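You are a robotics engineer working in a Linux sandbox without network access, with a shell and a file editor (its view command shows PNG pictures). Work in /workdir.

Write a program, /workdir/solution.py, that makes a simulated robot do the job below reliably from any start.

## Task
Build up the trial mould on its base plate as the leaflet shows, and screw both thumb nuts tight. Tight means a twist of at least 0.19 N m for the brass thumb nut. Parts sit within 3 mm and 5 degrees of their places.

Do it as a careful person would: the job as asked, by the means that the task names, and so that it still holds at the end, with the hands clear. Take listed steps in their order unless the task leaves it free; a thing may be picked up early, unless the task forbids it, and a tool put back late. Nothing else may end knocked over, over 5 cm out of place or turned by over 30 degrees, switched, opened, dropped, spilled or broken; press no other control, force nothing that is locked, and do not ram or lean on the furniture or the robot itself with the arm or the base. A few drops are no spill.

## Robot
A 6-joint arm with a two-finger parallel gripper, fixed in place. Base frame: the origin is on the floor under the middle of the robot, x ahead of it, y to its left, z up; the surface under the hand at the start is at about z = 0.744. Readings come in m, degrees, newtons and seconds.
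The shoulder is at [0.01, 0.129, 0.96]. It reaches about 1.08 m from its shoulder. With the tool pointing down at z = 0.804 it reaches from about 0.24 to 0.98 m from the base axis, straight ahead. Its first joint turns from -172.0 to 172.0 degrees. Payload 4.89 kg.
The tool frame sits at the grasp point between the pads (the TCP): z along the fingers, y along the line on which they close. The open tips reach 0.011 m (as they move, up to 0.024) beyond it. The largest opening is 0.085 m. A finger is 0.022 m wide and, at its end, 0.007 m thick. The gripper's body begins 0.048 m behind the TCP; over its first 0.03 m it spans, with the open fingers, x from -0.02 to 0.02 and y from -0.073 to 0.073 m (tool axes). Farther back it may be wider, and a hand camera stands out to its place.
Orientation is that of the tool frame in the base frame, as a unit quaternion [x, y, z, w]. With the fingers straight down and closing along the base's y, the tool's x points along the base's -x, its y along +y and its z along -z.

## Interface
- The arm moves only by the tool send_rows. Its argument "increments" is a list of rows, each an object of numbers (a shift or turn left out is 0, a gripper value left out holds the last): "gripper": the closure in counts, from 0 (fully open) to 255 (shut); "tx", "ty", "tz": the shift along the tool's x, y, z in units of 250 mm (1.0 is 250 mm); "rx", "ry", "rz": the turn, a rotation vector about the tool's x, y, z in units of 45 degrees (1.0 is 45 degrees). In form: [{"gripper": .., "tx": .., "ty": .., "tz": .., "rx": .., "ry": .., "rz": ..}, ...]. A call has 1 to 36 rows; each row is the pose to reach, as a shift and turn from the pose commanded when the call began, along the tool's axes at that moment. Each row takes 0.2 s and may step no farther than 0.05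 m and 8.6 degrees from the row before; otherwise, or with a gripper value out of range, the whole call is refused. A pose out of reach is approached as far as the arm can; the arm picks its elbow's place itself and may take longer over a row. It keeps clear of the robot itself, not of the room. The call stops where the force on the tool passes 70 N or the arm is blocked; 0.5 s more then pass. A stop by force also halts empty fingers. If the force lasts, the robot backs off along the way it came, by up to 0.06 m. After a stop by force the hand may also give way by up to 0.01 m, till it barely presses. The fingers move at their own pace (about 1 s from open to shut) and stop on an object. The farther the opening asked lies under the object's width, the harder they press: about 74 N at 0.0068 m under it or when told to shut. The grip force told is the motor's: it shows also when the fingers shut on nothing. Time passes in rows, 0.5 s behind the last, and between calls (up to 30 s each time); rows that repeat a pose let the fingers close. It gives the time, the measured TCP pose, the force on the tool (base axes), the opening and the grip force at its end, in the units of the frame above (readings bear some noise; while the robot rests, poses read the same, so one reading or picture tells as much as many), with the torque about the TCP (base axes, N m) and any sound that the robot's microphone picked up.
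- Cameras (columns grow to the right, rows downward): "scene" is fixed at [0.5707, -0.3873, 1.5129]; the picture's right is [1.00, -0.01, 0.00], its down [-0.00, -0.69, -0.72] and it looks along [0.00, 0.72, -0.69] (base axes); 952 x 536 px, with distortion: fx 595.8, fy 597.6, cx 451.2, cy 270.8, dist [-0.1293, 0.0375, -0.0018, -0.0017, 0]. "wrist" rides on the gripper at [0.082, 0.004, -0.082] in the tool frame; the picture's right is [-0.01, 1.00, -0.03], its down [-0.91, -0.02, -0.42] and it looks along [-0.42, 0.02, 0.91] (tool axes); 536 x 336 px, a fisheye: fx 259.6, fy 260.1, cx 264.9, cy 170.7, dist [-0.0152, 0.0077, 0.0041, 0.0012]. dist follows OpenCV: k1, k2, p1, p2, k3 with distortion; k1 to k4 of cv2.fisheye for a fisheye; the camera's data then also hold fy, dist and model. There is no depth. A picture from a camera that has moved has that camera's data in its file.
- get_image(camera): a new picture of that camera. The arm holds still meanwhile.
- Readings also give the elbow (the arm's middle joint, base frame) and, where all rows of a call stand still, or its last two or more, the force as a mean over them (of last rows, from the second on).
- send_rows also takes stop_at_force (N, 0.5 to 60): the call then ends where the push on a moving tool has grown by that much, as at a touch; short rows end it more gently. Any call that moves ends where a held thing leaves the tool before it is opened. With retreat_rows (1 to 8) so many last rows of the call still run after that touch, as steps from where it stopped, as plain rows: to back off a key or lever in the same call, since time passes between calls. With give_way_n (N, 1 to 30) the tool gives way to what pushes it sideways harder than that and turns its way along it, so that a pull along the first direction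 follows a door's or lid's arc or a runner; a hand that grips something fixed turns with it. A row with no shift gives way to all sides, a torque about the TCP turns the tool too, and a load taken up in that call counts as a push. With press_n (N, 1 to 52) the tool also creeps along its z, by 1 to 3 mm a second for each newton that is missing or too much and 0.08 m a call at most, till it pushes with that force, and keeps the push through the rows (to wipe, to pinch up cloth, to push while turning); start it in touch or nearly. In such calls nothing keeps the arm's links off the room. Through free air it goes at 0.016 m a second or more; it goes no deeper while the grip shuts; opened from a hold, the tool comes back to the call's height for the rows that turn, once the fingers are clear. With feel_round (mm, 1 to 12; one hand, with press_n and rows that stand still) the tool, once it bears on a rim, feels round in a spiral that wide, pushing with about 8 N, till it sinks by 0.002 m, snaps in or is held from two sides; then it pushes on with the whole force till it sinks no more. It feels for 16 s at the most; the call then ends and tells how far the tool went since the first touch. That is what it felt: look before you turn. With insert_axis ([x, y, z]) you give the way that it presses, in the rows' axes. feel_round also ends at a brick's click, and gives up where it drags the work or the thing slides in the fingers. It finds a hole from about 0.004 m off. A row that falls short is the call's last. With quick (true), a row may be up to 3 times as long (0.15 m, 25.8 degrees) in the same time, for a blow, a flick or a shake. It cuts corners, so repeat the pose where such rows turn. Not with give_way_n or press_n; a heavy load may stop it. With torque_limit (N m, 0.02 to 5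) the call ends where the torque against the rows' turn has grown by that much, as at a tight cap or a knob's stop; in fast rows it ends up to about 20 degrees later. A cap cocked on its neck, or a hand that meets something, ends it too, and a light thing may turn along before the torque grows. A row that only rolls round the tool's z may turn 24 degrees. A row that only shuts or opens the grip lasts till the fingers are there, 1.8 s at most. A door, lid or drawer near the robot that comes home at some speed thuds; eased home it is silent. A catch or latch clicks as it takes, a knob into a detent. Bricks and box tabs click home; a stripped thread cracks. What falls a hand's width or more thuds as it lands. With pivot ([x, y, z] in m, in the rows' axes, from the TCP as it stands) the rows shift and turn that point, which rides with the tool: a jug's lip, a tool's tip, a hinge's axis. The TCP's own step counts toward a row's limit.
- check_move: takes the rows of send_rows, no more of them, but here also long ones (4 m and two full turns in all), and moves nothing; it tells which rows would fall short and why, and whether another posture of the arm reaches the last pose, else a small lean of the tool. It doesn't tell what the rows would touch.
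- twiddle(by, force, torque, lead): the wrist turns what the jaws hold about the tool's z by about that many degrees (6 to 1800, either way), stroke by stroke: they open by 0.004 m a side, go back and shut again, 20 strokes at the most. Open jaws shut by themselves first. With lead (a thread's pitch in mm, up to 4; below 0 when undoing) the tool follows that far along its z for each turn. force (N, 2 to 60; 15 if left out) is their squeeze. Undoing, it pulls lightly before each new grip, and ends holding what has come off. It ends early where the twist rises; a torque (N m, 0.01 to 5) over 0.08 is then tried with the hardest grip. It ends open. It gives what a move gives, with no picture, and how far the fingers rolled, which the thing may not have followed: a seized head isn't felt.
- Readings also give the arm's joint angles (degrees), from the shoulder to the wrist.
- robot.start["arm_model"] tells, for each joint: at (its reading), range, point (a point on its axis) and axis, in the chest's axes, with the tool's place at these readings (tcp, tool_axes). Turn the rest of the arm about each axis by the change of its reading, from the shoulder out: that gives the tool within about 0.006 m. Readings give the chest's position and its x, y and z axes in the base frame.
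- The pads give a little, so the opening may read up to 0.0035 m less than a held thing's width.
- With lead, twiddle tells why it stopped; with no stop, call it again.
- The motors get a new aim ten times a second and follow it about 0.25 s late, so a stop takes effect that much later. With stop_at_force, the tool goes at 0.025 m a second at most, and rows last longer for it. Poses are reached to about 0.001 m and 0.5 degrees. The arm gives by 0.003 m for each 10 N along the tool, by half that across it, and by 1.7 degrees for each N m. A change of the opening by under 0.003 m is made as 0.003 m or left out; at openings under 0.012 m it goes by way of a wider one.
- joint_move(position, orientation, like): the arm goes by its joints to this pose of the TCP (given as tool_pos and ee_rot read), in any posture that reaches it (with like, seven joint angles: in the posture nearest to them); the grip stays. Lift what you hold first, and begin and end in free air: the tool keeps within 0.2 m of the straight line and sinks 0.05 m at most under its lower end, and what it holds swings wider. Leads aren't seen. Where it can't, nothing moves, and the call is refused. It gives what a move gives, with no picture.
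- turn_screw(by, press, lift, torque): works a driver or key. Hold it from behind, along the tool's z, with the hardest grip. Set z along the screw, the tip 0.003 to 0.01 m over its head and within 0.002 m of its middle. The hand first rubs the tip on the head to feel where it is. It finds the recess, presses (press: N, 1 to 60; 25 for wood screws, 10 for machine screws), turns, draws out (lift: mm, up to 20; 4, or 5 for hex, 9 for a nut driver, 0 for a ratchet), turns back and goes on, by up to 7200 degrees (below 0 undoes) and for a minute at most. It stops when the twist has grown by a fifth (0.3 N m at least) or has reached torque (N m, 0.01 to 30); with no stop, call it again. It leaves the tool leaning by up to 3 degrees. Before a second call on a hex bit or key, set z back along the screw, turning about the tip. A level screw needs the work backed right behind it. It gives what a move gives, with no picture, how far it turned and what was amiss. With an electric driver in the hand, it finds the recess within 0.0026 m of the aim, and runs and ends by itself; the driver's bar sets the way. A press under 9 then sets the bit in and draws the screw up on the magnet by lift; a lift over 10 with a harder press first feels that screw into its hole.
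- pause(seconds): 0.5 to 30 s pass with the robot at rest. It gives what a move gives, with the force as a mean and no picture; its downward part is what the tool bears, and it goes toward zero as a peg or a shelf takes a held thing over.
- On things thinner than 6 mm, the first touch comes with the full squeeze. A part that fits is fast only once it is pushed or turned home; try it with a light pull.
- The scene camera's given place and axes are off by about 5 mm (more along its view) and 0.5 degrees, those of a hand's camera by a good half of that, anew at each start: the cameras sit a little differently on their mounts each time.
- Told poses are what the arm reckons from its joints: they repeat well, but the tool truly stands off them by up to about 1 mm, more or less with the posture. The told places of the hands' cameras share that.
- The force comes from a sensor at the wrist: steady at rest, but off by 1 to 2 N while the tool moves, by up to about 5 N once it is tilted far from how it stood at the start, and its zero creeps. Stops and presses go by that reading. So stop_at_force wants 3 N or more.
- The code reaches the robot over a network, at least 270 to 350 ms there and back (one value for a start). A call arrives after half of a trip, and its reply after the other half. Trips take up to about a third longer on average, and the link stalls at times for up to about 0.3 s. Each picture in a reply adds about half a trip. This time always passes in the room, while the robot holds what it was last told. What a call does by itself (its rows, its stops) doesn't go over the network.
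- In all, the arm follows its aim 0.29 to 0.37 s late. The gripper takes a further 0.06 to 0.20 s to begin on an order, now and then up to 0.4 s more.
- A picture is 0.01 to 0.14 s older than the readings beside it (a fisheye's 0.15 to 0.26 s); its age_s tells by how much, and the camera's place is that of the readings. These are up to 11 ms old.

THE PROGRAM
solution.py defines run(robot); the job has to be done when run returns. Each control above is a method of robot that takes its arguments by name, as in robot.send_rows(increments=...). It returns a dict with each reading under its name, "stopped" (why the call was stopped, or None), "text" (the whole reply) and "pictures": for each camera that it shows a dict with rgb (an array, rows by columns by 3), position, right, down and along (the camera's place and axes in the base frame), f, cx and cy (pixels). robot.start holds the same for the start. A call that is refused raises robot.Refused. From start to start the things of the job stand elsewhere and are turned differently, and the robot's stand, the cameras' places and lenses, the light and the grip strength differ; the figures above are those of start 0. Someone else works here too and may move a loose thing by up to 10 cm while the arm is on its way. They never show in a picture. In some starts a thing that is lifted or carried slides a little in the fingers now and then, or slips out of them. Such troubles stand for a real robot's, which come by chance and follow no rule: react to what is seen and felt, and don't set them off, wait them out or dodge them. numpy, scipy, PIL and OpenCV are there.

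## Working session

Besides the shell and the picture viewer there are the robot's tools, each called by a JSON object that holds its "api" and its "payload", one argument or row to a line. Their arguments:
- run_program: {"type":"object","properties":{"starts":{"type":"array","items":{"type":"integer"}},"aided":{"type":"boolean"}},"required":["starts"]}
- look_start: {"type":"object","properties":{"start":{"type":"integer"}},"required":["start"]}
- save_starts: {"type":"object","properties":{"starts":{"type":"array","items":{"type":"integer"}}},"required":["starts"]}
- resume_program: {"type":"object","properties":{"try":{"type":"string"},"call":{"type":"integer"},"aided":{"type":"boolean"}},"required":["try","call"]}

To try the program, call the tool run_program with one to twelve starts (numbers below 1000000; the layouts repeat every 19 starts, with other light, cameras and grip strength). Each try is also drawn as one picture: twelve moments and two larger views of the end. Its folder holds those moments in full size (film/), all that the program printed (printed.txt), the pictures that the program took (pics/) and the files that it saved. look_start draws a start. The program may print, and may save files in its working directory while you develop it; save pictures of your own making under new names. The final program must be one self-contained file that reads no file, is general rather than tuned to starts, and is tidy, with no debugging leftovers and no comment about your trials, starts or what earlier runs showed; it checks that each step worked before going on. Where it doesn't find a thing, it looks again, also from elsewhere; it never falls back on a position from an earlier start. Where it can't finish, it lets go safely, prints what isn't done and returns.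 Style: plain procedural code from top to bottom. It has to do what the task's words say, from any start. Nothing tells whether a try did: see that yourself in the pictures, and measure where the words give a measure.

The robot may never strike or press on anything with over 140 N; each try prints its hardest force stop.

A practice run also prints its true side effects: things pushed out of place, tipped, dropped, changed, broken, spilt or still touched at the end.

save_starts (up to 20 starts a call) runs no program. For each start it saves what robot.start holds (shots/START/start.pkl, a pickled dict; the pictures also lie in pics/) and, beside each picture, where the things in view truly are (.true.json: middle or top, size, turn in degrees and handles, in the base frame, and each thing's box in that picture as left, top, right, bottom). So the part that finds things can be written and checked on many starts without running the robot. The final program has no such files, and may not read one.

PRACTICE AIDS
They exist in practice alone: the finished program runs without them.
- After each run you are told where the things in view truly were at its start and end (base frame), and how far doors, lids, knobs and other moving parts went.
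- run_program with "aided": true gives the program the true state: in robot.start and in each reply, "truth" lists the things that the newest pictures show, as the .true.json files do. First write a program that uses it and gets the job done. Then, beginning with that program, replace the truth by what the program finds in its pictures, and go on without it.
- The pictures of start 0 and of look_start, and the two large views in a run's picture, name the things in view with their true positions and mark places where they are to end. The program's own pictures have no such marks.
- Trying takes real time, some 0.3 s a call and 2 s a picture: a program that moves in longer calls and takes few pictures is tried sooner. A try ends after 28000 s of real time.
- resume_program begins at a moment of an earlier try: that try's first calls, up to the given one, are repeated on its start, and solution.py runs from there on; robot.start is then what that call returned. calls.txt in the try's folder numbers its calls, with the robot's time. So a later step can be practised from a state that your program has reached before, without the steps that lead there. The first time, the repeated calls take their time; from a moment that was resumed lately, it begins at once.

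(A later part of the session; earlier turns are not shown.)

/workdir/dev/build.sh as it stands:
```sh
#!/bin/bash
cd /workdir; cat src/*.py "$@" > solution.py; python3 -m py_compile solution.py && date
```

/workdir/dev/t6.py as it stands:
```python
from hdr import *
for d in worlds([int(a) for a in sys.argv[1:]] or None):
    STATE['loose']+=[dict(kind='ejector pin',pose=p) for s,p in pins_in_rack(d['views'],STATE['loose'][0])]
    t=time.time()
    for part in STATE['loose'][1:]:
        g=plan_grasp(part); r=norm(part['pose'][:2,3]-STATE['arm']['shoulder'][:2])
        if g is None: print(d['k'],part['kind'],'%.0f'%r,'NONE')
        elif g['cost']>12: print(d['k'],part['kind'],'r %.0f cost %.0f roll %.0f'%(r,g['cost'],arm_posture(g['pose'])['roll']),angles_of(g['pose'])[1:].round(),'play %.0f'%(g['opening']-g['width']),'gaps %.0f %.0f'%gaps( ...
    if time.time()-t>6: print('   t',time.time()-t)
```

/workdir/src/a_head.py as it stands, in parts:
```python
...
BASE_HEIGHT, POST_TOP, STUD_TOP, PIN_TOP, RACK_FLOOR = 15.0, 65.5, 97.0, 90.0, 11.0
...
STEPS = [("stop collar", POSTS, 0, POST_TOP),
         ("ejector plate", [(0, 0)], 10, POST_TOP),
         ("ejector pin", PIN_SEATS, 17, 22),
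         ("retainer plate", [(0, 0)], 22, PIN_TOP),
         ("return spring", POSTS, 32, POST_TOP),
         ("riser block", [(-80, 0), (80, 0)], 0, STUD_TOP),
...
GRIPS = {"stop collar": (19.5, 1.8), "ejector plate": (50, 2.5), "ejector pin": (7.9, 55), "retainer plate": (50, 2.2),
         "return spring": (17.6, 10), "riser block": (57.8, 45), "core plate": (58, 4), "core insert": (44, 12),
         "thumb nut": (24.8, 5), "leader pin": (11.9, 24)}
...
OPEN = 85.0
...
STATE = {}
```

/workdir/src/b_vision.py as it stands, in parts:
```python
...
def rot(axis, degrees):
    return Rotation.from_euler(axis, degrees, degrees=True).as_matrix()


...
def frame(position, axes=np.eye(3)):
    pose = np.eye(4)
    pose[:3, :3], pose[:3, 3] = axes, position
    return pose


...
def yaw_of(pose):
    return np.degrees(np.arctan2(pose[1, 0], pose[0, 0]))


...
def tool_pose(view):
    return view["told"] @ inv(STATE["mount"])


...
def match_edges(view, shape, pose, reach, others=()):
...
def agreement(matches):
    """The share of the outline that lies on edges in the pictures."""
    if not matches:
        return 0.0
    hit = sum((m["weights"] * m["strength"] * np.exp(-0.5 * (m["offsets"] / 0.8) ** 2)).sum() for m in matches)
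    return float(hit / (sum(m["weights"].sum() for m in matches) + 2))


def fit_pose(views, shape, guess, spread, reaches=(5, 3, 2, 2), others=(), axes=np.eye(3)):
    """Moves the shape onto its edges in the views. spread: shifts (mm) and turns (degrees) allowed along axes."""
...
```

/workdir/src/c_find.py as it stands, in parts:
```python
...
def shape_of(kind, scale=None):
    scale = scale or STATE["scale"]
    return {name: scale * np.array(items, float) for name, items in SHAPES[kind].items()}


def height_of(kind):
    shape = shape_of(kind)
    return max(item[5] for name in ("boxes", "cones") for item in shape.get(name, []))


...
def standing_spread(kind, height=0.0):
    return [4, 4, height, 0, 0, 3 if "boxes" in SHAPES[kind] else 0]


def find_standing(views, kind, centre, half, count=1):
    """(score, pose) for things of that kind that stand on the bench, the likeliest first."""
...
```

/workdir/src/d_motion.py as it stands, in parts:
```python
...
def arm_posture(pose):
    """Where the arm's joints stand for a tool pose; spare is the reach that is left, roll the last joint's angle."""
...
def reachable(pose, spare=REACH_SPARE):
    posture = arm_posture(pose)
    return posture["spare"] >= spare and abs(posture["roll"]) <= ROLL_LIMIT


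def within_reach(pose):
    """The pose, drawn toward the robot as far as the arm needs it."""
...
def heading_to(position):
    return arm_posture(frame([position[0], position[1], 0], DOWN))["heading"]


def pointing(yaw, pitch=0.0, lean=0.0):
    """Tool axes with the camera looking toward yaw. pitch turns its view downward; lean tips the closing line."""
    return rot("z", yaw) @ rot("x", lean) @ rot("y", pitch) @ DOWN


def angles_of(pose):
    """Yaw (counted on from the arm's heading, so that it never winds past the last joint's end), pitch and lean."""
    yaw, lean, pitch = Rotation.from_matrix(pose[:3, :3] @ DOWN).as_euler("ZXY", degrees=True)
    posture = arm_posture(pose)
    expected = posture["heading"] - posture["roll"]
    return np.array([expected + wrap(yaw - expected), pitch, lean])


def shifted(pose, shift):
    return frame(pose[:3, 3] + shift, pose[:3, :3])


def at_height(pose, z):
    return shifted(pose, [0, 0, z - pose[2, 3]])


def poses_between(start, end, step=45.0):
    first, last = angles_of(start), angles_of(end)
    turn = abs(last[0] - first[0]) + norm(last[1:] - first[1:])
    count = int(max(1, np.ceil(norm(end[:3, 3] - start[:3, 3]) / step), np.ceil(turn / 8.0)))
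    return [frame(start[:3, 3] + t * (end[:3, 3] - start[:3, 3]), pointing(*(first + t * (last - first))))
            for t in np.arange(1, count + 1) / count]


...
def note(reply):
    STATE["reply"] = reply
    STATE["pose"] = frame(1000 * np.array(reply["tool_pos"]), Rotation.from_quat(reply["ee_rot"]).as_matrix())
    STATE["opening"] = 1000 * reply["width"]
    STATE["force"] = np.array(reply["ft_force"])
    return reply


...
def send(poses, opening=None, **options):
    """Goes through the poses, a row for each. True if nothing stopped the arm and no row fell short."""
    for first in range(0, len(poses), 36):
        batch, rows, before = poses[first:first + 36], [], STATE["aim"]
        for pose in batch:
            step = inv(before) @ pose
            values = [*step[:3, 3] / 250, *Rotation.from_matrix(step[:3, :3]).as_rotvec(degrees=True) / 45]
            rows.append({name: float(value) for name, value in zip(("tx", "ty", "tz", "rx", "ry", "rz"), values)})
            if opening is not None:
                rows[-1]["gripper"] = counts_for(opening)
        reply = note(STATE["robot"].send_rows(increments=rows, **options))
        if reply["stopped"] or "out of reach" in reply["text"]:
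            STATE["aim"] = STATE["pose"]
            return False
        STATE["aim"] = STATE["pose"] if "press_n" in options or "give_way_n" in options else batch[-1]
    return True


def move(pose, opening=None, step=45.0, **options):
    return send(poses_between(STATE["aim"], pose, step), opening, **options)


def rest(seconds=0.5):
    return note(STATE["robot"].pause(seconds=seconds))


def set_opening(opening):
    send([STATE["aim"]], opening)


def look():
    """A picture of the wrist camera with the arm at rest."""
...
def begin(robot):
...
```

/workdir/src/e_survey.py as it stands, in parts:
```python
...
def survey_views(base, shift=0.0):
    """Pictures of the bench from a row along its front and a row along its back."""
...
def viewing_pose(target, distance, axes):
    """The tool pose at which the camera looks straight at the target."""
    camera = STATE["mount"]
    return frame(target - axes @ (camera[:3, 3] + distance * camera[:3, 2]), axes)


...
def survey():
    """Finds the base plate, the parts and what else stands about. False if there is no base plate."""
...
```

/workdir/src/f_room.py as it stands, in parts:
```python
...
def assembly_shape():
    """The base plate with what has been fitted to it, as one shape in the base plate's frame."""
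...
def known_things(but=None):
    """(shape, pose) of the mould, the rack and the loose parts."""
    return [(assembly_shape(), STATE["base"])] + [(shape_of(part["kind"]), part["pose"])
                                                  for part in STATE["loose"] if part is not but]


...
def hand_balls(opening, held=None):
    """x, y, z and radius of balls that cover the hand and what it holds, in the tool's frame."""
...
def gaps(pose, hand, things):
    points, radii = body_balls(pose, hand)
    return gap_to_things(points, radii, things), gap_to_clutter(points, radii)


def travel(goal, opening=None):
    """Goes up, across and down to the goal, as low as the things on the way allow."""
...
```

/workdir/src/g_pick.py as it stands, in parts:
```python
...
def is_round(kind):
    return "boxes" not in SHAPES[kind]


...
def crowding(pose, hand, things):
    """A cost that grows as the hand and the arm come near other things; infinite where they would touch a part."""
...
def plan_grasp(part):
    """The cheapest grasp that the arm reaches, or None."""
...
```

```bash
cd /workdir
cat >> src/g_pick.py <<'EOF'
def settle(goal, close=0.35, tries=5):
    """Corrects the aim until the tool stands at the goal as nearly as the arm's steps allow."""
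    for attempt in range(tries):
        shift, turn = goal[:3, 3] - STATE["pose"][:3, 3], goal[:3, :3] @ STATE["pose"][:3, :3].T
        angles = Rotation.from_matrix(turn).as_rotvec(degrees=True)
        log('   settle', shift, angles)  #D
        if norm(shift[:2]) < close + 0.04 * attempt and abs(shift[2]) < 1 and np.abs(angles).max() < 0.33:
            break
        send([frame(STATE["aim"][:3, 3] + shift, turn @ STATE["aim"][:3, :3])] * 3)


def pick_up(part):
    """Takes the part. False if it wasn't found there or the grip failed."""
    kind, shape = part["kind"], shape_of(part["kind"])
    grasp = plan_grasp(part)
    rise = [0, 0, height_of(kind) - GRIPS[kind][1] + 45]
    travel(within_reach(shifted(grasp["pose"], rise)), grasp["opening"])
    above = look()
    part["pose"], agreed = fit_pose([above], shape, part["pose"], standing_spread(kind), others=known_things(but=part))
    log('pick', kind, part['pose'][:3, 3], angles_of(grasp['pose']), 'agree %.2f' % agreed)  #D
    grasp = plan_grasp(part)
    move(within_reach(shifted(grasp["pose"], rise)), grasp["opening"])
    move(grasp["pose"], step=5, stop_at_force=7)
    rest()
    beside = look()
    part["pose"], agreed = fit_pose([above, beside], shape, part["pose"], standing_spread(kind, 0.7), (3, 2, 2), known_things(but=part))
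    set_opening(0)
    log('  at', part['pose'][:3, 3], 'agree %.2f' % agreed, 'in tool', (inv(STATE['pose']) @ part['pose'])[:3, 3], 'width %.1f of %.1f' % (STATE['opening'], grasp['width']), STATE['force'])  #D
    STATE["loose"] = [other for other in STATE["loose"] if other is not part]
    held = inv(STATE["pose"]) @ part["pose"]
    if is_round(kind):
        held[:3, :3] = STATE["pose"][:3, :3].T @ rot("z", angles_of(STATE["pose"])[0])
    held[1, 3] = 0
    STATE["held"] = {"kind": kind, "pose": held, "opening": STATE["opening"]}
    move(within_reach(shifted(grasp["pose"], rise)), step=15)
    return True


EOF
cat > src/h_fit.py <<'EOF'
# ---------------------------------------------------------------- fitting a part

def line_up(seat, entry, turn):
    held = STATE["held"]
    kind = held["kind"]
    over = at_height(seat, entry + 6) @ frame([0, 0, 0], rot("z", turn))
    travel(STATE["base"] @ over @ inv(held["pose"]))
    view = look()
    tool = tool_pose(view)
    pose, agreed = fit_pose([view], shape_of(kind), tool @ held["pose"], [2, 0.5, 0.2, 0.1, 0.5, 0 if is_round(kind) else 1], axes=tool[:3, :3])
    base, agreed2 = fit_pose([view], assembly_shape(), STATE["base"], [1, 1, 0, 0, 0, 0.3], (3, 2, 2), [(shape_of(kind), pose)])
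    change = inv(held['pose']) @ inv(tool) @ pose  #D
    log('  held %.2f' % agreed, change[:3, 3], Rotation.from_matrix(change[:3, :3]).as_rotvec(degrees=True), 'base %.2f' % agreed2, (inv(STATE['base']) @ base)[:3, 3], '%.2f' % yaw_of(inv(STATE['base']) @ base), 'w %.1f' % STATE['opening'])  #D
    keep(view, 'hover', [(shape_of(kind), pose), (assembly_shape(), base)])  #D
    held["pose"] = inv(tool) @ pose
    goal = base @ over @ inv(held["pose"])
    settle(goal)
    return goal, base


EOF
cat > dev/dbg.py <<'EOF'
import pickle, os
np.set_printoptions(precision=2, suppress=True, linewidth=200)
LOG = []
KEPT = []
def log(*a):
    r = STATE.get('reply') or {}
    LOG.append('%6.1f ' % r.get('time_s', 0) + ' '.join(str(x) for x in a))
    open('log.txt', 'a').write(LOG[-1] + '\n')
def raw(v): return {k: v[k] for k in ('rgb','told','f','c','dist','fisheye','opening')}
def snapshot(): return pickle.loads(pickle.dumps({k: v for k, v in STATE.items() if k not in ('robot', 'reply', 'views')}))
def keep(view, tag, items=()):
    KEPT.append(tag)
    s = snapshot(); s.pop('map', None)
    pickle.dump(dict(view=raw(view), tag=tag, items=items, state=s), open('k%03d_%s.pkl' % (len(KEPT), tag.replace(' ', '_')), 'wb'))
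def save_state(tag):
    pickle.dump(snapshot(), open('state_%s.pkl' % tag, 'wb'))
    log('state', tag)
def restore(robot, path):
    STATE.clear(); STATE.update(pickle.load(open('/workdir/runs/' + path, 'rb'))); STATE['robot'] = robot
    rest()
EOF
cat > dev/p5.py <<'EOF'
def run(robot):
    begin(robot); survey(); rest(); save_state('survey')
    s = STATE['scale']
    part = min((p for p in STATE['loose'] if p['kind'] == 'stop collar'), key=lambda p: plan_grasp(p)['cost'])
    pick_up(part)
    seat = frame([-52 * s, 0, 0])
    goal, base = line_up(seat, POST_TOP * s, 0)
    rest(); save_state('hover')
    for dx, dy in [(0,0),(.7,0),(-.7,0),(0,.7),(0,-.7),(1.4,0),(-1.4,0),(0,1.4),(0,-1.4),(2.2,0),(-2.2,0),(0,2.2),(0,-2.2)]:
        g = shifted(goal, base[:3,:3] @ [dx, dy, 0])
        settle(g); p0 = STATE['pose']; rest()
        a = (inv(base @ seat) @ STATE['pose'] @ STATE['held']['pose'])[:3,3]
        aim = STATE['aim']; d0 = STATE['pose'][:3,3] - p0[:3,3]
        ok = move(shifted(aim, [0,0,-14]), step=2, stop_at_force=5)
        b = (inv(base @ seat) @ STATE['pose'] @ STATE['held']['pose'])[:3,3]
        log('TRY', dx, dy, 'drift', d0, 'from', a, 'to', b, ok, base[:3,:3].T @ STATE['force'])
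        move(aim, step=5)
    line_up(seat, POST_TOP * s, 0)
EOF
dev/build.sh dev/dbg.py dev/p5.py
```

```text
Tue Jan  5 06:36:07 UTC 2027
```

{"api": "run_program", "payload": {
  "starts": [18]
}}

```text
start 18: the program ran to its end; ended at 313 s after 168 calls; force stops 0; side effects: none; picture: runs/009_start18/film.png
truly, at the start (base frame, m): black ejector plate middle [0.31, 0.839, 0.746], turned -108.0 degrees; red retainer plate middle [0.252, 0.694, 0.745], turned 155.0 degrees; silver core plate middle [0.257, 0.543, 0.75], turned -43.0 degrees; ejector pin middle [0.679, 0.511, 0.787], turned -66.0 degrees; ejector pin middle [0.702, 0.487, 0.787], turned 47.0 degrees; ejector pin middle [0.725, 0.462, 0.787], turned -136.0 degrees; ejector pin middle [0.748, 0.438, 0.787], turned -153.0 degrees; brass stop collar middle [0.704, 0.268, 0.745], turned -112.0 degrees; blue return spring middle [0.553, 0.4, 0.753], turned -105.0 degrees; grey riser block middle [0.523, 0.701, 0.769], turned -120.0 degrees; copper core insert middle [0.439, 0.458, 0.75], turned -149.0 degrees; black leader pin middle [0.578, 0.312, 0.764], turned 153.0 degrees; brass stop collar middle [0.574, 0.245, 0.745], turned -100.0 degrees; blue return spring middle [0.532, 0.292, 0.753], turned -52.0 degrees; grey riser block middle [0.624, 0.599, 0.769], turned 179.0 degrees; copper core insert middle [0.597, 0.443, 0.75], turned 152.0 degrees
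truly, at the end (base frame, m): black ejector plate middle [0.31, 0.839, 0.746], turned -108.0 degrees; red retainer plate middle [0.252, 0.694, 0.745], turned 155.0 degrees; silver core plate middle [0.257, 0.543, 0.75], turned -43.0 degrees; ejector pin middle [0.679, 0.511, 0.787], turned -66.0 degrees; ejector pin middle [0.702, 0.487, 0.787], turned 47.0 degrees; ejector pin middle [0.725, 0.462, 0.787], turned -136.0 degrees; ejector pin middle [0.748, 0.438, 0.787], turned -153.0 degrees; brass stop collar middle [0.671, 0.354, 0.745], turned -120.0 degrees; grey riser block middle [0.523, 0.701, 0.769], turned -120.0 degrees; copper core insert middle [0.439, 0.458, 0.75], turned -149.0 degrees; black leader pin middle [0.578, 0.312, 0.764], turned 153.0 degrees; brass stop collar middle [0.574, 0.245, 0.745], turned -100.0 degrees; blue return spring middle [0.532, 0.292, 0.753], turned -52.0 degrees; grey riser block middle [0.624, 0.599, 0.769], turned 179.0 degrees; black leader pin middle [0.662, 0.418, 0.764], turned 154.0 degrees; brass thumb nut middle [0.709, 0.389, 0.748], turned -59.0 degrees
```

```bash
cd /workdir; head -30 runs/009_start18/log.txt; grep -E "TRY|held" runs/009_start18/log.txt; ls runs/009_start18; head -5 runs/009_start18/calls.txt
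```

```text
  44.5 rough scale 0.993 bench 735.8
 128.8 survey 0.67 scale 0.992 bench 740.3 parts 20
 131.7 state survey
 140.8 pick stop collar [703.54 268.17 740.31] [-50.   0.   0.] agree 0.80
 150.8   at [703.53 268.15 740.23] agree 0.43 in tool [-0.04 -0.   25.67] width 0.0 of 19.3 [0.2 0.  0.4]
 159.0   held 0.00 [0. 0. 0.] [ 0. -0. -0.] base 0.71 [ 0.16 -0.04  0.  ] -0.02 w 0.0
 159.0    settle [ 0.27 -0.38 -0.24] [-0.16  0.23  0.01]
 161.1    settle [ 0.27 -0.38 -0.24] [ 0.15 -0.25 -0.1 ]
 162.6    settle [-0.23  0.62  0.66] [ 0.15 -0.25 -0.1 ]
 164.2    settle [ 0.17 -0.38 -0.44] [-0.05  0.19 -0.1 ]
 165.5 state hover
 165.5    settle [ 0.07 -0.28 -0.44] [-0.05  0.19 -0.1 ]
 169.1 TRY 0 0 drift [0. 0. 0.] from [-0.18  0.25 71.4 ] to [ 0.04  0.3  63.8 ] False [0.1  0.34 1.2 ]
 170.4    settle [ 0.5  -0.93  0.16] [-0.05  0.19  0.52]
 172.1    settle [0.2  0.27 0.16] [-0.05  0.19  0.01]
 175.6 TRY 0.7 0 drift [ 0.   0.  -0.1] from [ 0.76 -0.27 70.7 ] to [ 0.83 -0.34 63.8 ] False [-0.15 -0.13  1.  ]
 177.0    settle [-0.87  1.26  0.16] [-0.05  0.19 -0.46]
 178.6    settle [-0.37  0.36 -0.64] [-0.05  0.19  0.01]
 180.2    settle [-0.37  0.36  0.16] [-0.29 -0.46  0.01]
 181.7    settle [ 0.03 -0.74  0.16] [-0.02  0.3   0.01]
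 183.4    settle [-0.57  0.26  0.06] [ 0.3  -0.18  0.01]
 188.4 TRY -0.7 0 drift [0.1 0.  0. ] from [-1.37 -0.54 70.89] to [-1.24 -0.69 63.79] False [0.45 0.24 1.2 ]
 189.8    settle [ 1.21 -0.14  0.16] [-0.02  0.3  -0.1 ]
 191.4    settle [-0.39 -0.14 -0.34] [-0.18 -0.5   0.52]
 193.0    settle [ 0.61  0.46 -0.44] [0.09 0.26 0.01]
 194.5    settle [-0.19  0.06  0.76] [0.05 0.15 0.01]
 197.9 TRY 0 0.7 drift [0. 0. 0.] from [ 0.25  0.8  70.2 ] to [ 0.3   0.59 63.7 ] False [-0.22 -0.05  1.3 ]
 199.2    settle [-0.48 -1.82  0.26] [ 0.3  -0.18 -0.57]
 200.8    settle [ 0.02 -0.42  0.46] [-0.39 -0.06  0.01]
 202.4    settle [ 0.02  0.48 -0.44] [0.09 0.26 0.01]
 159.0   held 0.00 [0. 0. 0.] [ 0. -0. -0.] base 0.71 [ 0.16 -0.04  0.  ] -0.02 w 0.0
 169.1 TRY 0 0 drift [0. 0. 0.] from [-0.18  0.25 71.4 ] to [ 0.04  0.3  63.8 ] False [0.1  0.34 1.2 ]
 175.6 TRY 0.7 0 drift [ 0.   0.  -0.1] from [ 0.76 -0.27 70.7 ] to [ 0.83 -0.34 63.8 ] False [-0.15 -0.13  1.  ]
 188.4 TRY -0.7 0 drift [0.1 0.  0. ] from [-1.37 -0.54 70.89] to [-1.24 -0.69 63.79] False [0.45 0.24 1.2 ]
 197.9 TRY 0 0.7 drift [0. 0. 0.] from [ 0.25  0.8  70.2 ] to [ 0.3   0.59 63.7 ] False [-0.22 -0.05  1.3 ]
 210.5 TRY 0 -0.7 drift [0. 0. 0.] from [ 0.22 -1.04 71.3 ] to [ 0.3  -0.97 64.  ] False [ 0.05 -0.22  0.9 ]
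 223.2 TRY 1.4 0 drift [ 0.   0.  -0.1] from [ 1.17  0.43 71.7 ] to [ 1.4   0.63 63.9 ] False [-0.85  0.08  1.2 ]
 235.8 TRY -1.4 0 drift [ 0.   0.  -0.1] from [-1.74  0.49 70.59] to [-1.49  0.82 63.99] False [-0.14  0.01  1.1 ]
 248.7 TRY 0 1.4 drift [0.1 0.  0. ] from [-0.2   1.18 70.7 ] to [-0.19  1.18 63.9 ] False [-0.23 -0.19  0.6 ]
 261.3 TRY 0 -1.4 drift [ 0.   0.  -0.1] from [ 0.06 -0.51 70.49] to [ 0.08 -0.36 63.89] False [-0.15 -0.13  1.  ]
 274.0 TRY 2.2 0 drift [0. 0. 0.] from [ 1.86 -0.42 71.5 ] to [ 1.79 -0.48 63.8 ] False [-0.61  0.27  0.7 ]
 286.8 TRY -2.2 0 drift [0. 0. 0.] from [-2.    0.61 69.99] to [-2.41  0.65 63.79] False [-0.14  0.01  0.9 ]
 294.6 TRY 0 2.2 drift [0. 0. 0.] from [ 0.08  2.33 70.7 ] to [ 0.12  1.98 64.  ] False [0.03 0.28 0.8 ]
 307.4 TRY 0 -2.2 drift [0.1 0.  0.1] from [-0.29 -3.12 70.49] to [-0.33 -2.9  64.19] False [-0.5  -0.03  0.2 ]
 312.6   held 0.00 [-0.  0.  0.] [-0.  0.  0.] base 0.70 [-0.03  0.   -0.  ] -0.01 w 0.0
calls.txt
film
film.png
k001_hover.pkl
k002_hover.pkl
log.txt
pics
printed.txt
solution.py
state_hover.pkl
state_survey.pkl
1 8.3 s send_rows
2 9.6 s pause
3 10.0 s get_image
4 12.7 s send_rows
5 14.0 s pause
```

```bash
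cd /workdir && python3 - <<'EOF'
s=open('src/g_pick.py').read()
s=s[:s.index("def pick_up(part):")]+'''def views_round(spot, count):
    """Pictures of a spot on the bench from several sides."""
    views, hand = [], hand_balls(OPEN)
    for turn in (-40, 40, 120, -120)[:count]:
        pose = within_reach(viewing_pose(spot, 330, pointing(heading_to(spot) + turn, 5)))
        while min(gaps(pose, hand, known_things())) < 25:
            pose = within_reach(shifted(pose, [0, 0, 20]))
        travel(pose, OPEN)
        views.append(look())
    return views


def find_again(part):
    """Looks for a part that isn't where it was: first near by, then all over the bench."""
    kind, spot = part["kind"], np.append(part["pose"][:2, 3], STATE["bench"])
    taken = [other["pose"][:2, 3] for other in STATE["loose"] if other is not part and other["kind"] != "rack"]
    for views, half in ((lambda: views_round(spot, 2), 140), (lambda: survey_views(STATE["base"], 40), 600)):
        for score, pose in find_standing(views(), kind, spot, half, 2):
            log('  again', kind, '%.2f' % score, pose[:3, 3])  #D
            if score > 0.5 and all(norm(pose[:2, 3] - other) > 12 for other in taken):
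                part["pose"] = pose
                return True
    return False


def sight(part, views, height=0.0):
    """Fits the part's pose to the views. False if the last of them doesn't show the part there."""
    shape, others = shape_of(part["kind"]), known_things(but=part)
    pose, _ = fit_pose(views, shape, part["pose"], standing_spread(part["kind"], height), others=others)
    match = match_edges(views[-1], shape, pose, 2, others)
    agreed = agreement([match] if match else [])
    log('  sight', part['kind'], pose[:3, 3], pose[:3, 3] - part['pose'][:3, 3], 'agree %.2f' % agreed)  #D
    keep(views[-1], 'sight ' + part['kind'], [(shape, pose)])  #D
    if agreed > 0.35:
        part["pose"] = pose
    return agreed > 0.35


def pick_up(part):
    """Takes the part and lifts it. Gives the grasp, or None if the part wasn't there or the grip failed."""
    kind, grasp = part["kind"], plan_grasp(part)
    rise = [0, 0, height_of(kind) - GRIPS[kind][1] + 45]
    log('pick', kind, angles_of(grasp['pose']), 'cost %.0f' % grasp['cost'])  #D
    travel(within_reach(shifted(grasp["pose"], rise)), grasp["opening"])
    planned_for, above = part["pose"], look()
    if not sight(part, [above]):
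        return None
    goal = part["pose"] @ inv(planned_for) @ grasp["pose"]
    over = within_reach(shifted(goal, rise))
    arrived = send(poses_between(STATE["aim"], over, 5) + poses_between(over, goal, 5), stop_at_force=7)
    if not (arrived and sight(part, [above, look()], 0.7)):
        move(over, step=15)
        return None
    set_opening(0)
    held = inv(STATE["pose"]) @ part["pose"]
    log('  in tool', held[:3, 3], 'width %.1f of %.1f' % (STATE['opening'], grasp['width']), STATE['force'])  #D
    if not -5 < STATE["opening"] - grasp["width"] < 2:
        set_opening(grasp["opening"])
        move(over, step=15)
        return None
    STATE["loose"] = [other for other in STATE["loose"] if other is not part]
    if is_round(kind):
        held[:3, :3] = STATE["pose"][:3, :3].T @ rot("z", angles_of(STATE["pose"])[0])
    held[1, 3] = 0
    STATE["held"] = {"kind": kind, "pose": held, "opening": STATE["opening"]}
    move(over, step=15)
    return grasp


'''
open('src/g_pick.py','w').write(s)
s=open('dev/p5.py').read()
s=s.replace("begin(robot); survey(); rest(); save_state('survey')","restore(robot,'009_start18/state_survey.pkl')").replace("    pick_up(part)\n","    while not pick_up(part):\n        if not find_again(part): return\n")
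open('dev/p5.py','w').write(s)
EOF
dev/build.sh dev/dbg.py dev/p5.py; grep " 131.7 s" runs/009_start18/calls.txt
```

```text
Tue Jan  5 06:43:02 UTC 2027
58 131.7 s pause
```

{"api": "resume_program", "payload": {
  "try": "009_start18",
  "call": 58
}}

```text
start 18: the program ran to its end; ended at 321 s after 109 calls; force stops 0; side effects: tm collar0 is still touched; picture: runs/010_start18/film.png
truly, at the start (base frame, m): black ejector plate middle [0.31, 0.839, 0.746], turned -108.0 degrees; red retainer plate middle [0.252, 0.694, 0.745], turned 155.0 degrees; silver core plate middle [0.257, 0.543, 0.75], turned -43.0 degrees; ejector pin middle [0.679, 0.511, 0.787], turned -66.0 degrees; ejector pin middle [0.702, 0.487, 0.787], turned 47.0 degrees; ejector pin middle [0.725, 0.462, 0.787], turned -136.0 degrees; ejector pin middle [0.748, 0.438, 0.787], turned -153.0 degrees; brass stop collar middle [0.704, 0.268, 0.745], turned -112.0 degrees; blue return spring middle [0.553, 0.4, 0.753], turned -105.0 degrees; grey riser block middle [0.523, 0.701, 0.769], turned -120.0 degrees; copper core insert middle [0.439, 0.458, 0.75], turned -149.0 degrees; black leader pin middle [0.578, 0.312, 0.764], turned 153.0 degrees; brass stop collar middle [0.574, 0.245, 0.745], turned -100.0 degrees; blue return spring middle [0.532, 0.292, 0.753], turned -52.0 degrees; grey riser block middle [0.624, 0.599, 0.769], turned 179.0 degrees; copper core insert middle [0.597, 0.443, 0.75], turned 152.0 degrees
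truly, at the end (base frame, m): black ejector plate middle [0.31, 0.839, 0.746], turned -108.0 degrees; red retainer plate middle [0.252, 0.694, 0.745], turned 155.0 degrees; silver core plate middle [0.257, 0.543, 0.75], turned -43.0 degrees; ejector pin middle [0.679, 0.511, 0.787], turned -66.0 degrees; ejector pin middle [0.702, 0.487, 0.787], turned 47.0 degrees; ejector pin middle [0.725, 0.462, 0.787], turned -136.0 degrees; ejector pin middle [0.748, 0.438, 0.787], turned -153.0 degrees; brass stop collar middle [0.435, 0.616, 0.831], turned -78.0 degrees; grey riser block middle [0.523, 0.701, 0.769], turned -120.0 degrees; copper core insert middle [0.439, 0.458, 0.75], turned -149.0 degrees; black leader pin middle [0.578, 0.312, 0.764], turned 153.0 degrees; brass stop collar middle [0.574, 0.245, 0.745], turned -100.0 degrees; blue return spring middle [0.532, 0.292, 0.753], turned -52.0 degrees; grey riser block middle [0.624, 0.599, 0.769], turned 179.0 degrees; copper core insert middle [0.597, 0.443, 0.75], turned 152.0 degrees; black leader pin middle [0.662, 0.418, 0.764], turned 154.0 degrees
```

```bash
cd /workdir; d=$(ls -td runs/* | head -1); echo $d; grep -v settle $d/log.txt
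```

```text
runs/010_start18
 133.0 pick stop collar [-50.   0.   0.] cost 0
 142.3   sight stop collar [703.39 268.1  740.31] [-0.7  -0.16  0.  ] agree 0.82
 147.6   sight stop collar [703.41 268.09 740.34] [ 0.02 -0.    0.02] agree 0.05
 160.6   again stop collar 0.85 [670.91 354.17 740.31]
 160.6 pick stop collar [-80.   0.   0.] cost 0
 169.6   sight stop collar [671.   354.78 740.31] [0.09 0.61 0.  ] agree 0.81
 174.8   sight stop collar [671.2  354.61 740.36] [ 0.2  -0.17  0.05] agree 0.77
 177.3   in tool [-0.25  0.33 25.74] width 19.2 of 19.3 [ 0.  -0.2  0.4]
 185.0   held 0.78 [ 0.    0.05 -0.02] [-0.   -0.06  0.  ] base 0.66 [ 0.04 -0.05  0.  ] -0.02 w 19.2
 191.5 state hover
 198.4 TRY 0 0 drift [0. 0. 0.] from [-0.28  0.08 70.91] to [-0.18  0.3  56.91] True [-0.35  0.1  -0.  ]
 205.1 TRY 0.7 0 drift [0. 0. 0.] from [ 0.68 -0.29 70.21] to [-0.1   0.13 56.71] True [-2.8  0.4  0.9]
 211.9 TRY -0.7 0 drift [ 0.   0.  -0.1] from [-0.95  0.24 71.2 ] to [-0.65  0.23 57.5 ] True [0.1  0.35 0.4 ]
 218.8 TRY 0 0.7 drift [0.  0.  0.1] from [-0.26  0.82 71.41] to [-0.39  0.27 57.51] True [-0.79 -3.9   0.9 ]
 230.5 TRY 0 -0.7 drift [0. 0. 0.] from [ 0.4  -0.29 70.61] to [-0.09 -0.12 57.71] True [-3.27  0.8   1.3 ]
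 237.0 TRY 1.4 0 drift [0. 0. 0.] from [ 1.11 -0.21 70.81] to [ 0.14 -0.02 64.31] False [-0.4   0.32  0.1 ]
 249.8 TRY -1.4 0 drift [0. 0. 0.] from [-1.62  0.06 70.3 ] to [-0.83  0.12 57.01] True [ 2.74 -1.89  0.9 ]
 258.1 TRY 0 1.4 drift [0. 0. 0.] from [-0.33  1.02 71.31] to [-0.31  0.92 65.01] False [-0.21 -0.69  0.1 ]
 266.3 TRY 0 -1.4 drift [0.  0.1 0. ] from [ 0.05 -1.01 70.71] to [-0.29 -0.45 57.61] True [-1.56  3.91  0.8 ]
 277.5 TRY 2.2 0 drift [0. 0. 0.] from [ 1.84 -0.3  71.11] to [ 0.85  0.41 65.21] False [-1.82 -0.47  0.6 ]
 290.4 TRY -2.2 0 drift [ 0.   0.  -0.1] from [-1.61  0.06 71.2 ] to [-0.7   0.3  57.41] True [ 2.67 -1.03  0.8 ]
 303.2 TRY 0 2.2 drift [ 0.   0.  -0.1] from [ 0.43  2.38 70.61] to [ 0.12  1.56 65.51] False [-0.68 -2.    0.6 ]
 312.6 TRY 0 -2.2 drift [0.  0.1 0.1] from [-0.03 -2.63 70.9 ] to [-0.27 -2.18 66.5 ] False [-0.37  0.6   0.7 ]
 317.8   held 0.77 [-0.05  0.02 -0.03] [-0.    0.01 -0.  ] base 0.70 [-0.23  0.11 -0.  ] 0.03 w 18.9
```

```bash
cd /workdir
python3 - <<'EOF'
s=open('src/d_motion.py').read()
s=s.replace('''        if reply["stopped"] or "out of reach" in reply["text"]:
            STATE["aim"] = STATE["pose"]
            return False
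''','''        if reply["stopped"] or "out of reach" in reply["text"]:
            log('   STOP', reply['stopped'], '|', brief(reply))  #D
            STATE["aim"] = STATE["pose"]
            return False
''').replace('''    STATE["force"] = np.array(reply["ft_force"])
''','''    STATE["force"] = np.array(reply["ft_force"])
    heard(reply)  #D
''')
open('src/d_motion.py','w').write(s)
s=open('src/h_fit.py').read()
s+='''def height_over(seat):
    """How far the held part is over its seat."""
    return (inv(STATE["base"] @ seat) @ STATE["pose"] @ STATE["held"]["pose"])[2, 3]


def lower_onto(seat):
    for _ in range(3):
        move(shifted(STATE["aim"], [0, 0, -height_over(seat) - 6]), step=5, stop_at_force=12)
        log('  lowered', (inv(STATE["base"] @ seat) @ STATE["pose"] @ STATE["held"]["pose"])[:3, 3], STATE['force'])  #D
        if height_over(seat) < 2:
            return True
    return False


def turn_for(seat):
    """Which way round the hand fits the held part with the most room."""
    held = STATE["held"]
    across = 90 if held["kind"] in ("ejector pin", "leader pin") else 0

    def cost(turn):
        pose = STATE["base"] @ seat @ frame([0, 0, 0], rot("z", turn)) @ inv(held["pose"])
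        facing = rot("z", turn)[:, 0] @ seat[:3, 3] < 1
        return (1e4 * (not reachable(shifted(pose, [0, 0, 100]))) + 3 * (not facing) + abs(arm_posture(pose)["roll"]) / 100
                + min(1e3, crowding(pose, hand_balls(held["opening"] + 8), known_things())))

    return min((across, across - 180), key=cost)


def fit_held(seat, entry):
    held = STATE["held"]
    kind = held["kind"]
    line_up(seat, entry, turn_for(seat))
    over = STATE["aim"]
    if not lower_onto(seat):
        return False
    set_opening(held["opening"] + 10)
    STATE["held"] = None
    move(at_height(STATE["aim"], over[2, 3] + 20), step=15)
    view = look()
    pose, agreed = fit_pose([view], shape_of(kind), STATE["base"] @ seat, [0.3, 0.3, 3, 0, 0, 0], others=known_things())
    log('  check %.2f' % agreed, (inv(STATE['base'] @ seat) @ pose)[:3, 3])  #D
    STATE["fitted"].append((kind, seat))
    keep(view, 'check ' + kind, [(assembly_shape(), STATE['base'])])  #D
    return True


'''
open('src/h_fit.py','w').write(s)
s=open('dev/dbg.py').read()
s+='''SEEN = set()
def brief(reply):
    import re
    keys = tuple(reply.keys())
    t = ' '.join(l for l in reply['text'].split('\\n') if not l.startswith(keys))
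    k = re.sub(r'[-0-9.]+', '', t)
    if k in SEEN: return t[:50]
    SEEN.add(k); return t
def heard(reply):
    for k in reply:
        if ('sound' in k or 'micro' in k or 'heard' in k) and reply[k]: log('   SOUND', k, reply[k])
    if tuple(reply) not in SEEN: SEEN.add(tuple(reply)); log('keys', tuple(reply))
'''
open('dev/dbg.py','w').write(s)
EOF
cat > dev/p6.py <<'EOF'
def run(robot):
    restore(robot,'009_start18/state_survey.pkl')
    s = STATE['scale']; n = 0
    for kind, places, z, entry in STEPS:
        for x, y in places:
            n += 1
            if n <= len(STATE['fitted']): continue
            rest(); save_state('%02d' % n)
            if kind == 'thumb nut': return
            part = min((p for p in STATE['loose'] if p['kind'] == kind), key=lambda p: plan_grasp(p)['cost'])
            for k in range(3):
                if pick_up(part): break
                if not find_again(part) or k == 2: return
            if not fit_held(frame(s * np.array([x, y, z])), s * entry): return
EOF
dev/build.sh dev/dbg.py dev/p6.py; cat > dev/L <<'EOF'
#!/bin/bash
cd /workdir; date; d=$(ls -d runs/* | tail -1); echo $d; grep -vE "${1:-settle}" $d/log.txt | cut -c1-${2:-420}
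EOF
chmod +x dev/L
```

```text
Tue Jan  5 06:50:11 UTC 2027
```

{"api": "resume_program", "payload": {
  "try": "009_start18",
  "call": 58
}}

```text
start 18: the program ran to its end; ended at 554 s after 224 calls; force stops 0; side effects: tm riser0 is still touched; picture: runs/011_start18/film.png
truly, at the start (base frame, m): black ejector plate middle [0.31, 0.839, 0.746], turned -108.0 degrees; red retainer plate middle [0.252, 0.694, 0.745], turned 155.0 degrees; silver core plate middle [0.257, 0.543, 0.75], turned -43.0 degrees; ejector pin middle [0.679, 0.511, 0.787], turned -66.0 degrees; ejector pin middle [0.702, 0.487, 0.787], turned 47.0 degrees; ejector pin middle [0.725, 0.462, 0.787], turned -136.0 degrees; ejector pin middle [0.748, 0.438, 0.787], turned -153.0 degrees; brass stop collar middle [0.704, 0.268, 0.745], turned -112.0 degrees; blue return spring middle [0.553, 0.4, 0.753], turned -105.0 degrees; grey riser block middle [0.523, 0.701, 0.769], turned -120.0 degrees; copper core insert middle [0.439, 0.458, 0.75], turned -149.0 degrees; black leader pin middle [0.578, 0.312, 0.764], turned 153.0 degrees; brass stop collar middle [0.574, 0.245, 0.745], turned -100.0 degrees; blue return spring middle [0.532, 0.292, 0.753], turned -52.0 degrees; grey riser block middle [0.624, 0.599, 0.769], turned 179.0 degrees; copper core insert middle [0.597, 0.443, 0.75], turned 152.0 degrees
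truly, at the end (base frame, m): black ejector plate middle [0.474, 0.584, 0.771], turned 140.0 degrees; red retainer plate middle [0.473, 0.584, 0.782], turned 140.0 degrees; silver core plate middle [0.257, 0.543, 0.75], turned -43.0 degrees; grey riser block middle [0.412, 0.636, 0.882], turned 140.0 degrees; copper core insert middle [0.439, 0.458, 0.75], turned -149.0 degrees; black leader pin middle [0.578, 0.312, 0.764], turned 153.0 degrees; blue return spring middle [0.434, 0.616, 0.8], turned -73.0 degrees; grey riser block middle [0.624, 0.599, 0.769], turned 179.0 degrees; copper core insert middle [0.597, 0.443, 0.75], turned 152.0 degrees; black leader pin middle [0.662, 0.418, 0.764], turned 154.0 degrees; brass thumb nut middle [0.709, 0.389, 0.748], turned -59.0 degrees; brass thumb nut middle [0.52, 0.357, 0.748], turned 74.0 degrees; leaflet middle [0.655, 0.797, 0.863], turned -38.0 degrees; pin rack middle [0.738, 0.448, 0.75], turned -47.0 degrees
```

```bash
/workdir/dev/L
```

```text
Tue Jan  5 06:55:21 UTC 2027
runs/011_start18
 133.0 keys ('stopped', 'text', 'time_s', 'tool_pos', 'ee_rot', 'ft_force', 'mean force', 'wrist_torque', 'width', 'finger_force', 'joint angles', 'elbow', 'chest position', 'chest axes', 'pictures')
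 134.3 state 01
 134.3 pick stop collar [-50.   0.   0.] cost 0
 142.2 keys ('stopped', 'text', 'time_s', 'tool_pos', 'ee_rot', 'ft_force', 'wrist_torque', 'width', 'finger_force', 'joint angles', 'elbow', "joints allow a turn about the tool's z of", 'chest position', 'chest axes', 'pictures')
 143.5   sight stop collar [703.49 268.12 740.31] [-0.6  -0.14  0.  ] agree 0.82
 148.6   sight stop collar [703.49 268.11 740.25] [ 0.01 -0.02 -0.07] agree 0.06
 154.4 keys ('stopped', 'text', 'time_s', 'tool_pos', 'ee_rot', 'ft_force', 'mean force', 'wrist_torque', 'width', 'finger_force', 'joint angles', 'elbow', "joints allow a turn about the tool's z of", 'chest position', 'chest axes', 'pictures')
 161.5   again stop collar 0.84 [573.96 244.78 740.31]
 161.5   again stop collar 0.82 [670.9  354.14 740.31]
 161.5 pick stop collar [-80.   0.   0.] cost 0
 170.4   sight stop collar [671.1  354.7  740.31] [0.2  0.56 0.  ] agree 0.83
 175.5   sight stop collar [671.3  354.55 740.17] [ 0.2  -0.14 -0.15] agree 0.78
 178.1   in tool [-0.29  0.18 26.03] width 19.2 of 19.3 [-0.4  0.1  0.4]
 185.8   held 0.79 [ 0.04 -0.   -0.02] [-0.   -0.05 -0.  ] base 0.67 [-0.03  0.01 -0.  ] -0.01 w 19.2
 190.7 keys ('stopped', 'text', 'time_s', 'tool_pos', 'ee_rot', 'ft_force', 'wrist_torque', 'width', 'finger_force', 'joint angles', 'elbow', "joints allow a turn about the tool's z of", 'chest position', 'chest axes', 'stopped in row 16', 'pictures')
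 190.7    STOP stopped in row 16: the force on the tool changed by as much as was asked; the commanded pose now lies on the row's line, as far along as the tool got | 
 190.7   lowered [-0.05  0.49  1.01] [-0.2  0.2  1.2]
 195.7   check 0.81 [0.02 0.25 0.27]
 197.5 state 02
 197.5 pick stop collar [-50.   0.   0.] cost 0
 203.4   sight stop collar [574.   245.13 740.31] [-0.28  0.47  0.  ] agree 0.79
 208.8   sight stop collar [574.03 245.1  740.01] [ 0.03 -0.04 -0.3 ] agree 0.85
 211.2   in tool [ 0.57  0.39 26.99] width 19.5 of 19.3 [-0.5  0.2  0.6]
 221.7   held 0.77 [0.35 0.04 0.  ] [-0.   -0.12 -0.  ] base 0.71 [-0.46  0.15 -0.  ] -0.05 w 19.5
 234.7    STOP stopped in row 16: the force on the tool changed by as much as was asked; the commanded pose now lies on the row's line, as far along as the tool got | 
 234.7   lowered [0.14 0.35 0.47] [-0.2 -0.1  0.6]
 239.8   check 0.84 [-0.03  0.24  1.2 ]
 241.6 state 03
 241.6 pick ejector plate [72.49  0.    0.  ] cost 1
 247.2   sight ejector plate [309.35 838.24 740.31] [-0.52 -1.46  0.  ] agree 0.69
 252.5   sight ejector plate [309.59 839.09 738.97] [ 0.24  0.85 -1.34] agree 0.75
 255.0   in tool [-2.25 -0.53 23.32] width 49.3 of 49.6 [-0.3  0.3  1.2]
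 263.7   held 0.70 [ 0.03  0.08 -0.17] [-0.    0.1   0.07] base 0.68 [0.2  0.15 0.  ] -0.02 w 49.3
 271.6 keys ('stopped', 'text', 'time_s', 'tool_pos', 'ee_rot', 'ft_force', 'wrist_torque', 'width', 'finger_force', 'joint angles', 'elbow', "joints allow a turn about the tool's z of", 'chest position', 'chest axes', 'stopped in row 14', 'pictures')
 271.6    STOP stopped in row 14: the force on the tool changed by as much as was asked; the commanded pose now lies on the row's line, as far along as the tool got | 
 271.6   lowered [ 0.32  0.37 -0.61] [-0.2 -0.4  1. ]
 276.6   check 0.69 [ 0.18  0.33 -1.49]
 278.4 state 04
 278.4 pick ejector pin [-37.13   0.     0.  ] cost 0
 284.0   sight ejector pin [747.84 437.77 751.23] [-1.   -0.05  0.  ] agree 0.68
 289.8   sight ejector pin [747.79 437.69 750.98] [-0.05 -0.08 -0.26] agree 0.68
 292.2   in tool [ 0.36 -0.04 79.52] width 8.0 of 7.8 [-0.3  0.2  0.8]
 300.1   held 0.59 [ 0.11 -0.04  0.  ] [ 0.01 -0.09 -0.  ] base 0.63 [-0.1   0.14 -0.  ] -0.01 w 8.0
 302.6 keys ('stopped', 'text', 'time_s', 'tool_pos', 'ee_rot', 'ft_force', 'wrist_torque', 'width', 'finger_force', 'joint angles', 'elbow', "joints allow a turn about the tool's z of", 'chest position', 'chest axes', 'stopped in row 4', 'pictures')
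 302.6    STOP stopped in row 4: the force on the tool changed by as much as was asked; the commanded pose now lies on the row's line, as far along as the tool got | 
 302.6   lowered [0.03 0.47 0.52] [0.  0.2 0.7]
 307.2   check 0.57 [0.06 0.05 0.68]
 309.0 state 05
 309.0 pick ejector pin [-37.13   0.     0.  ] cost 0
 314.9   sight ejector pin [724.96 462.38 751.23] [-0.56 -0.08  0.  ] agree 0.68
 320.5   sight ejector pin [724.87 462.38 750.96] [-0.09 -0.01 -0.28] agree 0.66
 323.0   in tool [ 0.52 -1.11 79.74] width 7.7 of 7.8 [0.8 0.3 0.3]
 330.9   held 0.55 [ 0.05 -0.24 -0.01] [ 0.   -0.22 -0.  ] base 0.63 [-0.01  0.21  0.  ] -0.08 w 7.7
 335.0    STOP stopped in row 4: the force on the tool changed by as much as was asked; the commanded pose now lies on the row's line, as far along as the tool got | 
 335.0   lowered [0.37 0.37 0.44] [-0.1  0.5  1.3]
 339.5   check 0.59 [0.19 0.04 0.44]
 341.3 state 06
 341.3 pick ejector pin [-27.13   0.     0.  ] cost 0
 346.9   sight ejector pin [678.83 511.77 751.23] [-1.31 -0.49  0.  ] agree 0.63
 352.5   sight ejector pin [678.96 511.74 750.87] [ 0.13 -0.02 -0.36] agree 0.64
 355.0   in tool [-0.17 -0.33 78.73] width 8.0 of 7.8 [0.3 0.  0.8]
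 363.0   held 0.53 [0.19 0.04 0.01] [-0.02 -0.01  0.  ] base 0.62 [0.1  0.18 0.  ] 0.04 w 8.0
 368.7    STOP stopped in row 4: the force on the tool changed by as much as was asked; the commanded pose now lies on the row's line, as far along as the tool got | 
 368.7   lowered [0.21 0.24 0.3 ] [0.5 0.6 1. ]
 373.1   check 0.63 [0.4  0.   0.35]
 375.0 state 07
 375.0 pick ejector pin [-37.13   0.     0.  ] cost 0
 380.7   sight ejector pin [701.91 487.11 751.23] [-0.88 -0.23  0.  ] agree 0.63
 386.4   sight ejector pin [701.94 487.13 750.98] [ 0.03  0.02 -0.25] agree 0.68
 388.9   in tool [-0.61 -0.25 78.72] width 8.0 of 7.8 [0.1 0.6 0.5]
 397.1   held 0.55 [-0.26  0.07 -0.01] [-0.01 -0.26  0.  ] base 0.60 [0.31 0.56 0.  ] -0.01 w 7.7
 404.1    STOP stopped in row 4: the force on the tool changed by as much as was asked; the commanded pose now lies on the row's line, as far along as the tool got | 
 404.1   lowered [0.49 0.12 1.44] [0.5 0.6 0.9]
 408.3   check 0.62 [0.22 0.08 1.47]
 410.1 state 08
 410.1 pick retainer plate [-24.6   0.    0. ] cost 0
 416.4   sight retainer plate [251.61 694.78 740.31] [0.22 1.32 0.  ] agree 0.83
 421.5   sight retainer plate [252.02 694.68 739.31] [ 0.4  -0.1  -1.01] agree 0.84
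 424.2   in tool [-0.77  0.84 25.19] width 49.6 of 49.6 [-0.3 -0.8  3.3]
 431.1   held 0.77 [-0.42 -0.03 -0.02] [0.   0.04 0.16] base 0.71 [ 0.15 -0.06  0.  ] -0.01 w 49.6
 437.5    STOP stopped in row 16: the force on the tool changed by as much as was asked; the commanded pose now lies on the row's line, as far along as the tool got | 
 437.5   lowered [ 0.    0.23 -0.12] [0.3 0.2 0.9]
 442.8   check 0.77 [-0.14  0.22 -1.9 ]
 444.5 state 09
 444.5 pick return spring [-20.   0.   0.] cost 0
 450.4   sight return spring [531.43 292.43 740.31] [-0.77 -0.02  0.  ] agree 0.70
 456.1   sight return spring [531.6  292.31 740.  ] [ 0.17 -0.12 -0.32] agree 0.66
 458.5   in tool [ 0.33 -0.46 33.51] width 17.3 of 17.5 [0.8 0.3 1.1]
 466.0   held 0.73 [ 0.28  0.09 -0.02] [-0.   -0.08  0.  ] base 0.63 [-0.3   0.33 -0.  ] 0.10 w 17.3
 477.7 keys ('stopped', 'text', 'time_s', 'tool_pos', 'ee_rot', 'ft_force', 'wrist_torque', 'width', 'finger_force', 'joint angles', 'elbow', "joints allow a turn about the tool's z of", 'chest position', 'chest axes', 'stopped in row 10', 'pictures')
 477.7    STOP stopped in row 10: the force on the tool changed by as much as was asked; the commanded pose now lies on the row's line, as far along as the tool got | 
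 477.7   lowered [ 0.11 -0.04  0.3 ] [0.8 0.1 1.4]
 482.5   check 0.62 [-0.02 -0.04  0.2 ]
 484.4 state 10
 484.4 pick return spring [-0.  0.  0.] cost 0
 489.5   sight return spring [552.57 399.71 740.31] [ 0.35 -0.45  0.  ] agree 0.69
 495.1   sight return spring [552.68 399.67 740.21] [ 0.1  -0.04 -0.11] agree 0.55
 497.5   in tool [ 0.12 -0.16 33.19] width 17.3 of 17.5 [0.  0.8 0.9]
 507.1   held 0.76 [ 0.09  0.07 -0.02] [ 0.   -0.04 -0.  ] base 0.62 [-0.56  0.12 -0.  ] 0.02 w 17.3
 512.3    STOP stopped in row 10: the force on the tool changed by as much as was asked; the commanded pose now lies on the row's line, as far along as the tool got | 
 512.3   lowered [0.08 0.42 0.72] [ 0.5 -0.2  1.2]
 516.7   check 0.67 [0.   0.28 1.27]
 518.5 state 11
 518.5 pick riser block [ 60.7 -10.    0. ] cost 33
 525.0   sight riser block [522.49 700.45 740.31] [-0.08 -0.43  0.  ] agree 0.65
 530.4   sight riser block [522.84 701.38 739.04] [ 0.36  0.93 -1.27] agree 0.77
 532.9   in tool [ 9.47 -0.81 65.82] width 57.3 of 57.3 [0.2 1.9 1. ]
 541.1   held 0.81 [ 0.42  0.14 -0.03] [-0.06 -0.47  0.39] base 0.73 [-0.32  0.32 -0.  ] 0.02 w 57.3
 551.1    STOP stopped in row 4: the force on the tool changed by as much as was asked; the commanded pose now lies on the row's line, as far along as the tool got | 
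 551.1   lowered [-1.13  1.13 96.72] [0.2 0.8 0.8]
 552.6 keys ('stopped', 'text', 'time_s', 'tool_pos', 'ee_rot', 'ft_force', 'wrist_torque', 'width', 'finger_force', 'joint angles', 'elbow', "joints allow a turn about the tool's z of", 'chest position', 'chest axes', 'stopped in row 3', 'pictures')
 552.6    STOP stopped in row 3: the force on the tool changed by as much as was asked; the commanded pose now lies on the row's line, as far along as the tool got | 
 552.6   lowered [-1.11  0.73 96.72] [0.3 0.7 1.1]
 554.1    STOP stopped in row 3: the force on the tool changed by as much as was asked; the commanded pose now lies on the row's line, as far along as the tool got | 
 554.1   lowered [-1.25  0.74 96.72] [0.3 0.7 1.1]
```

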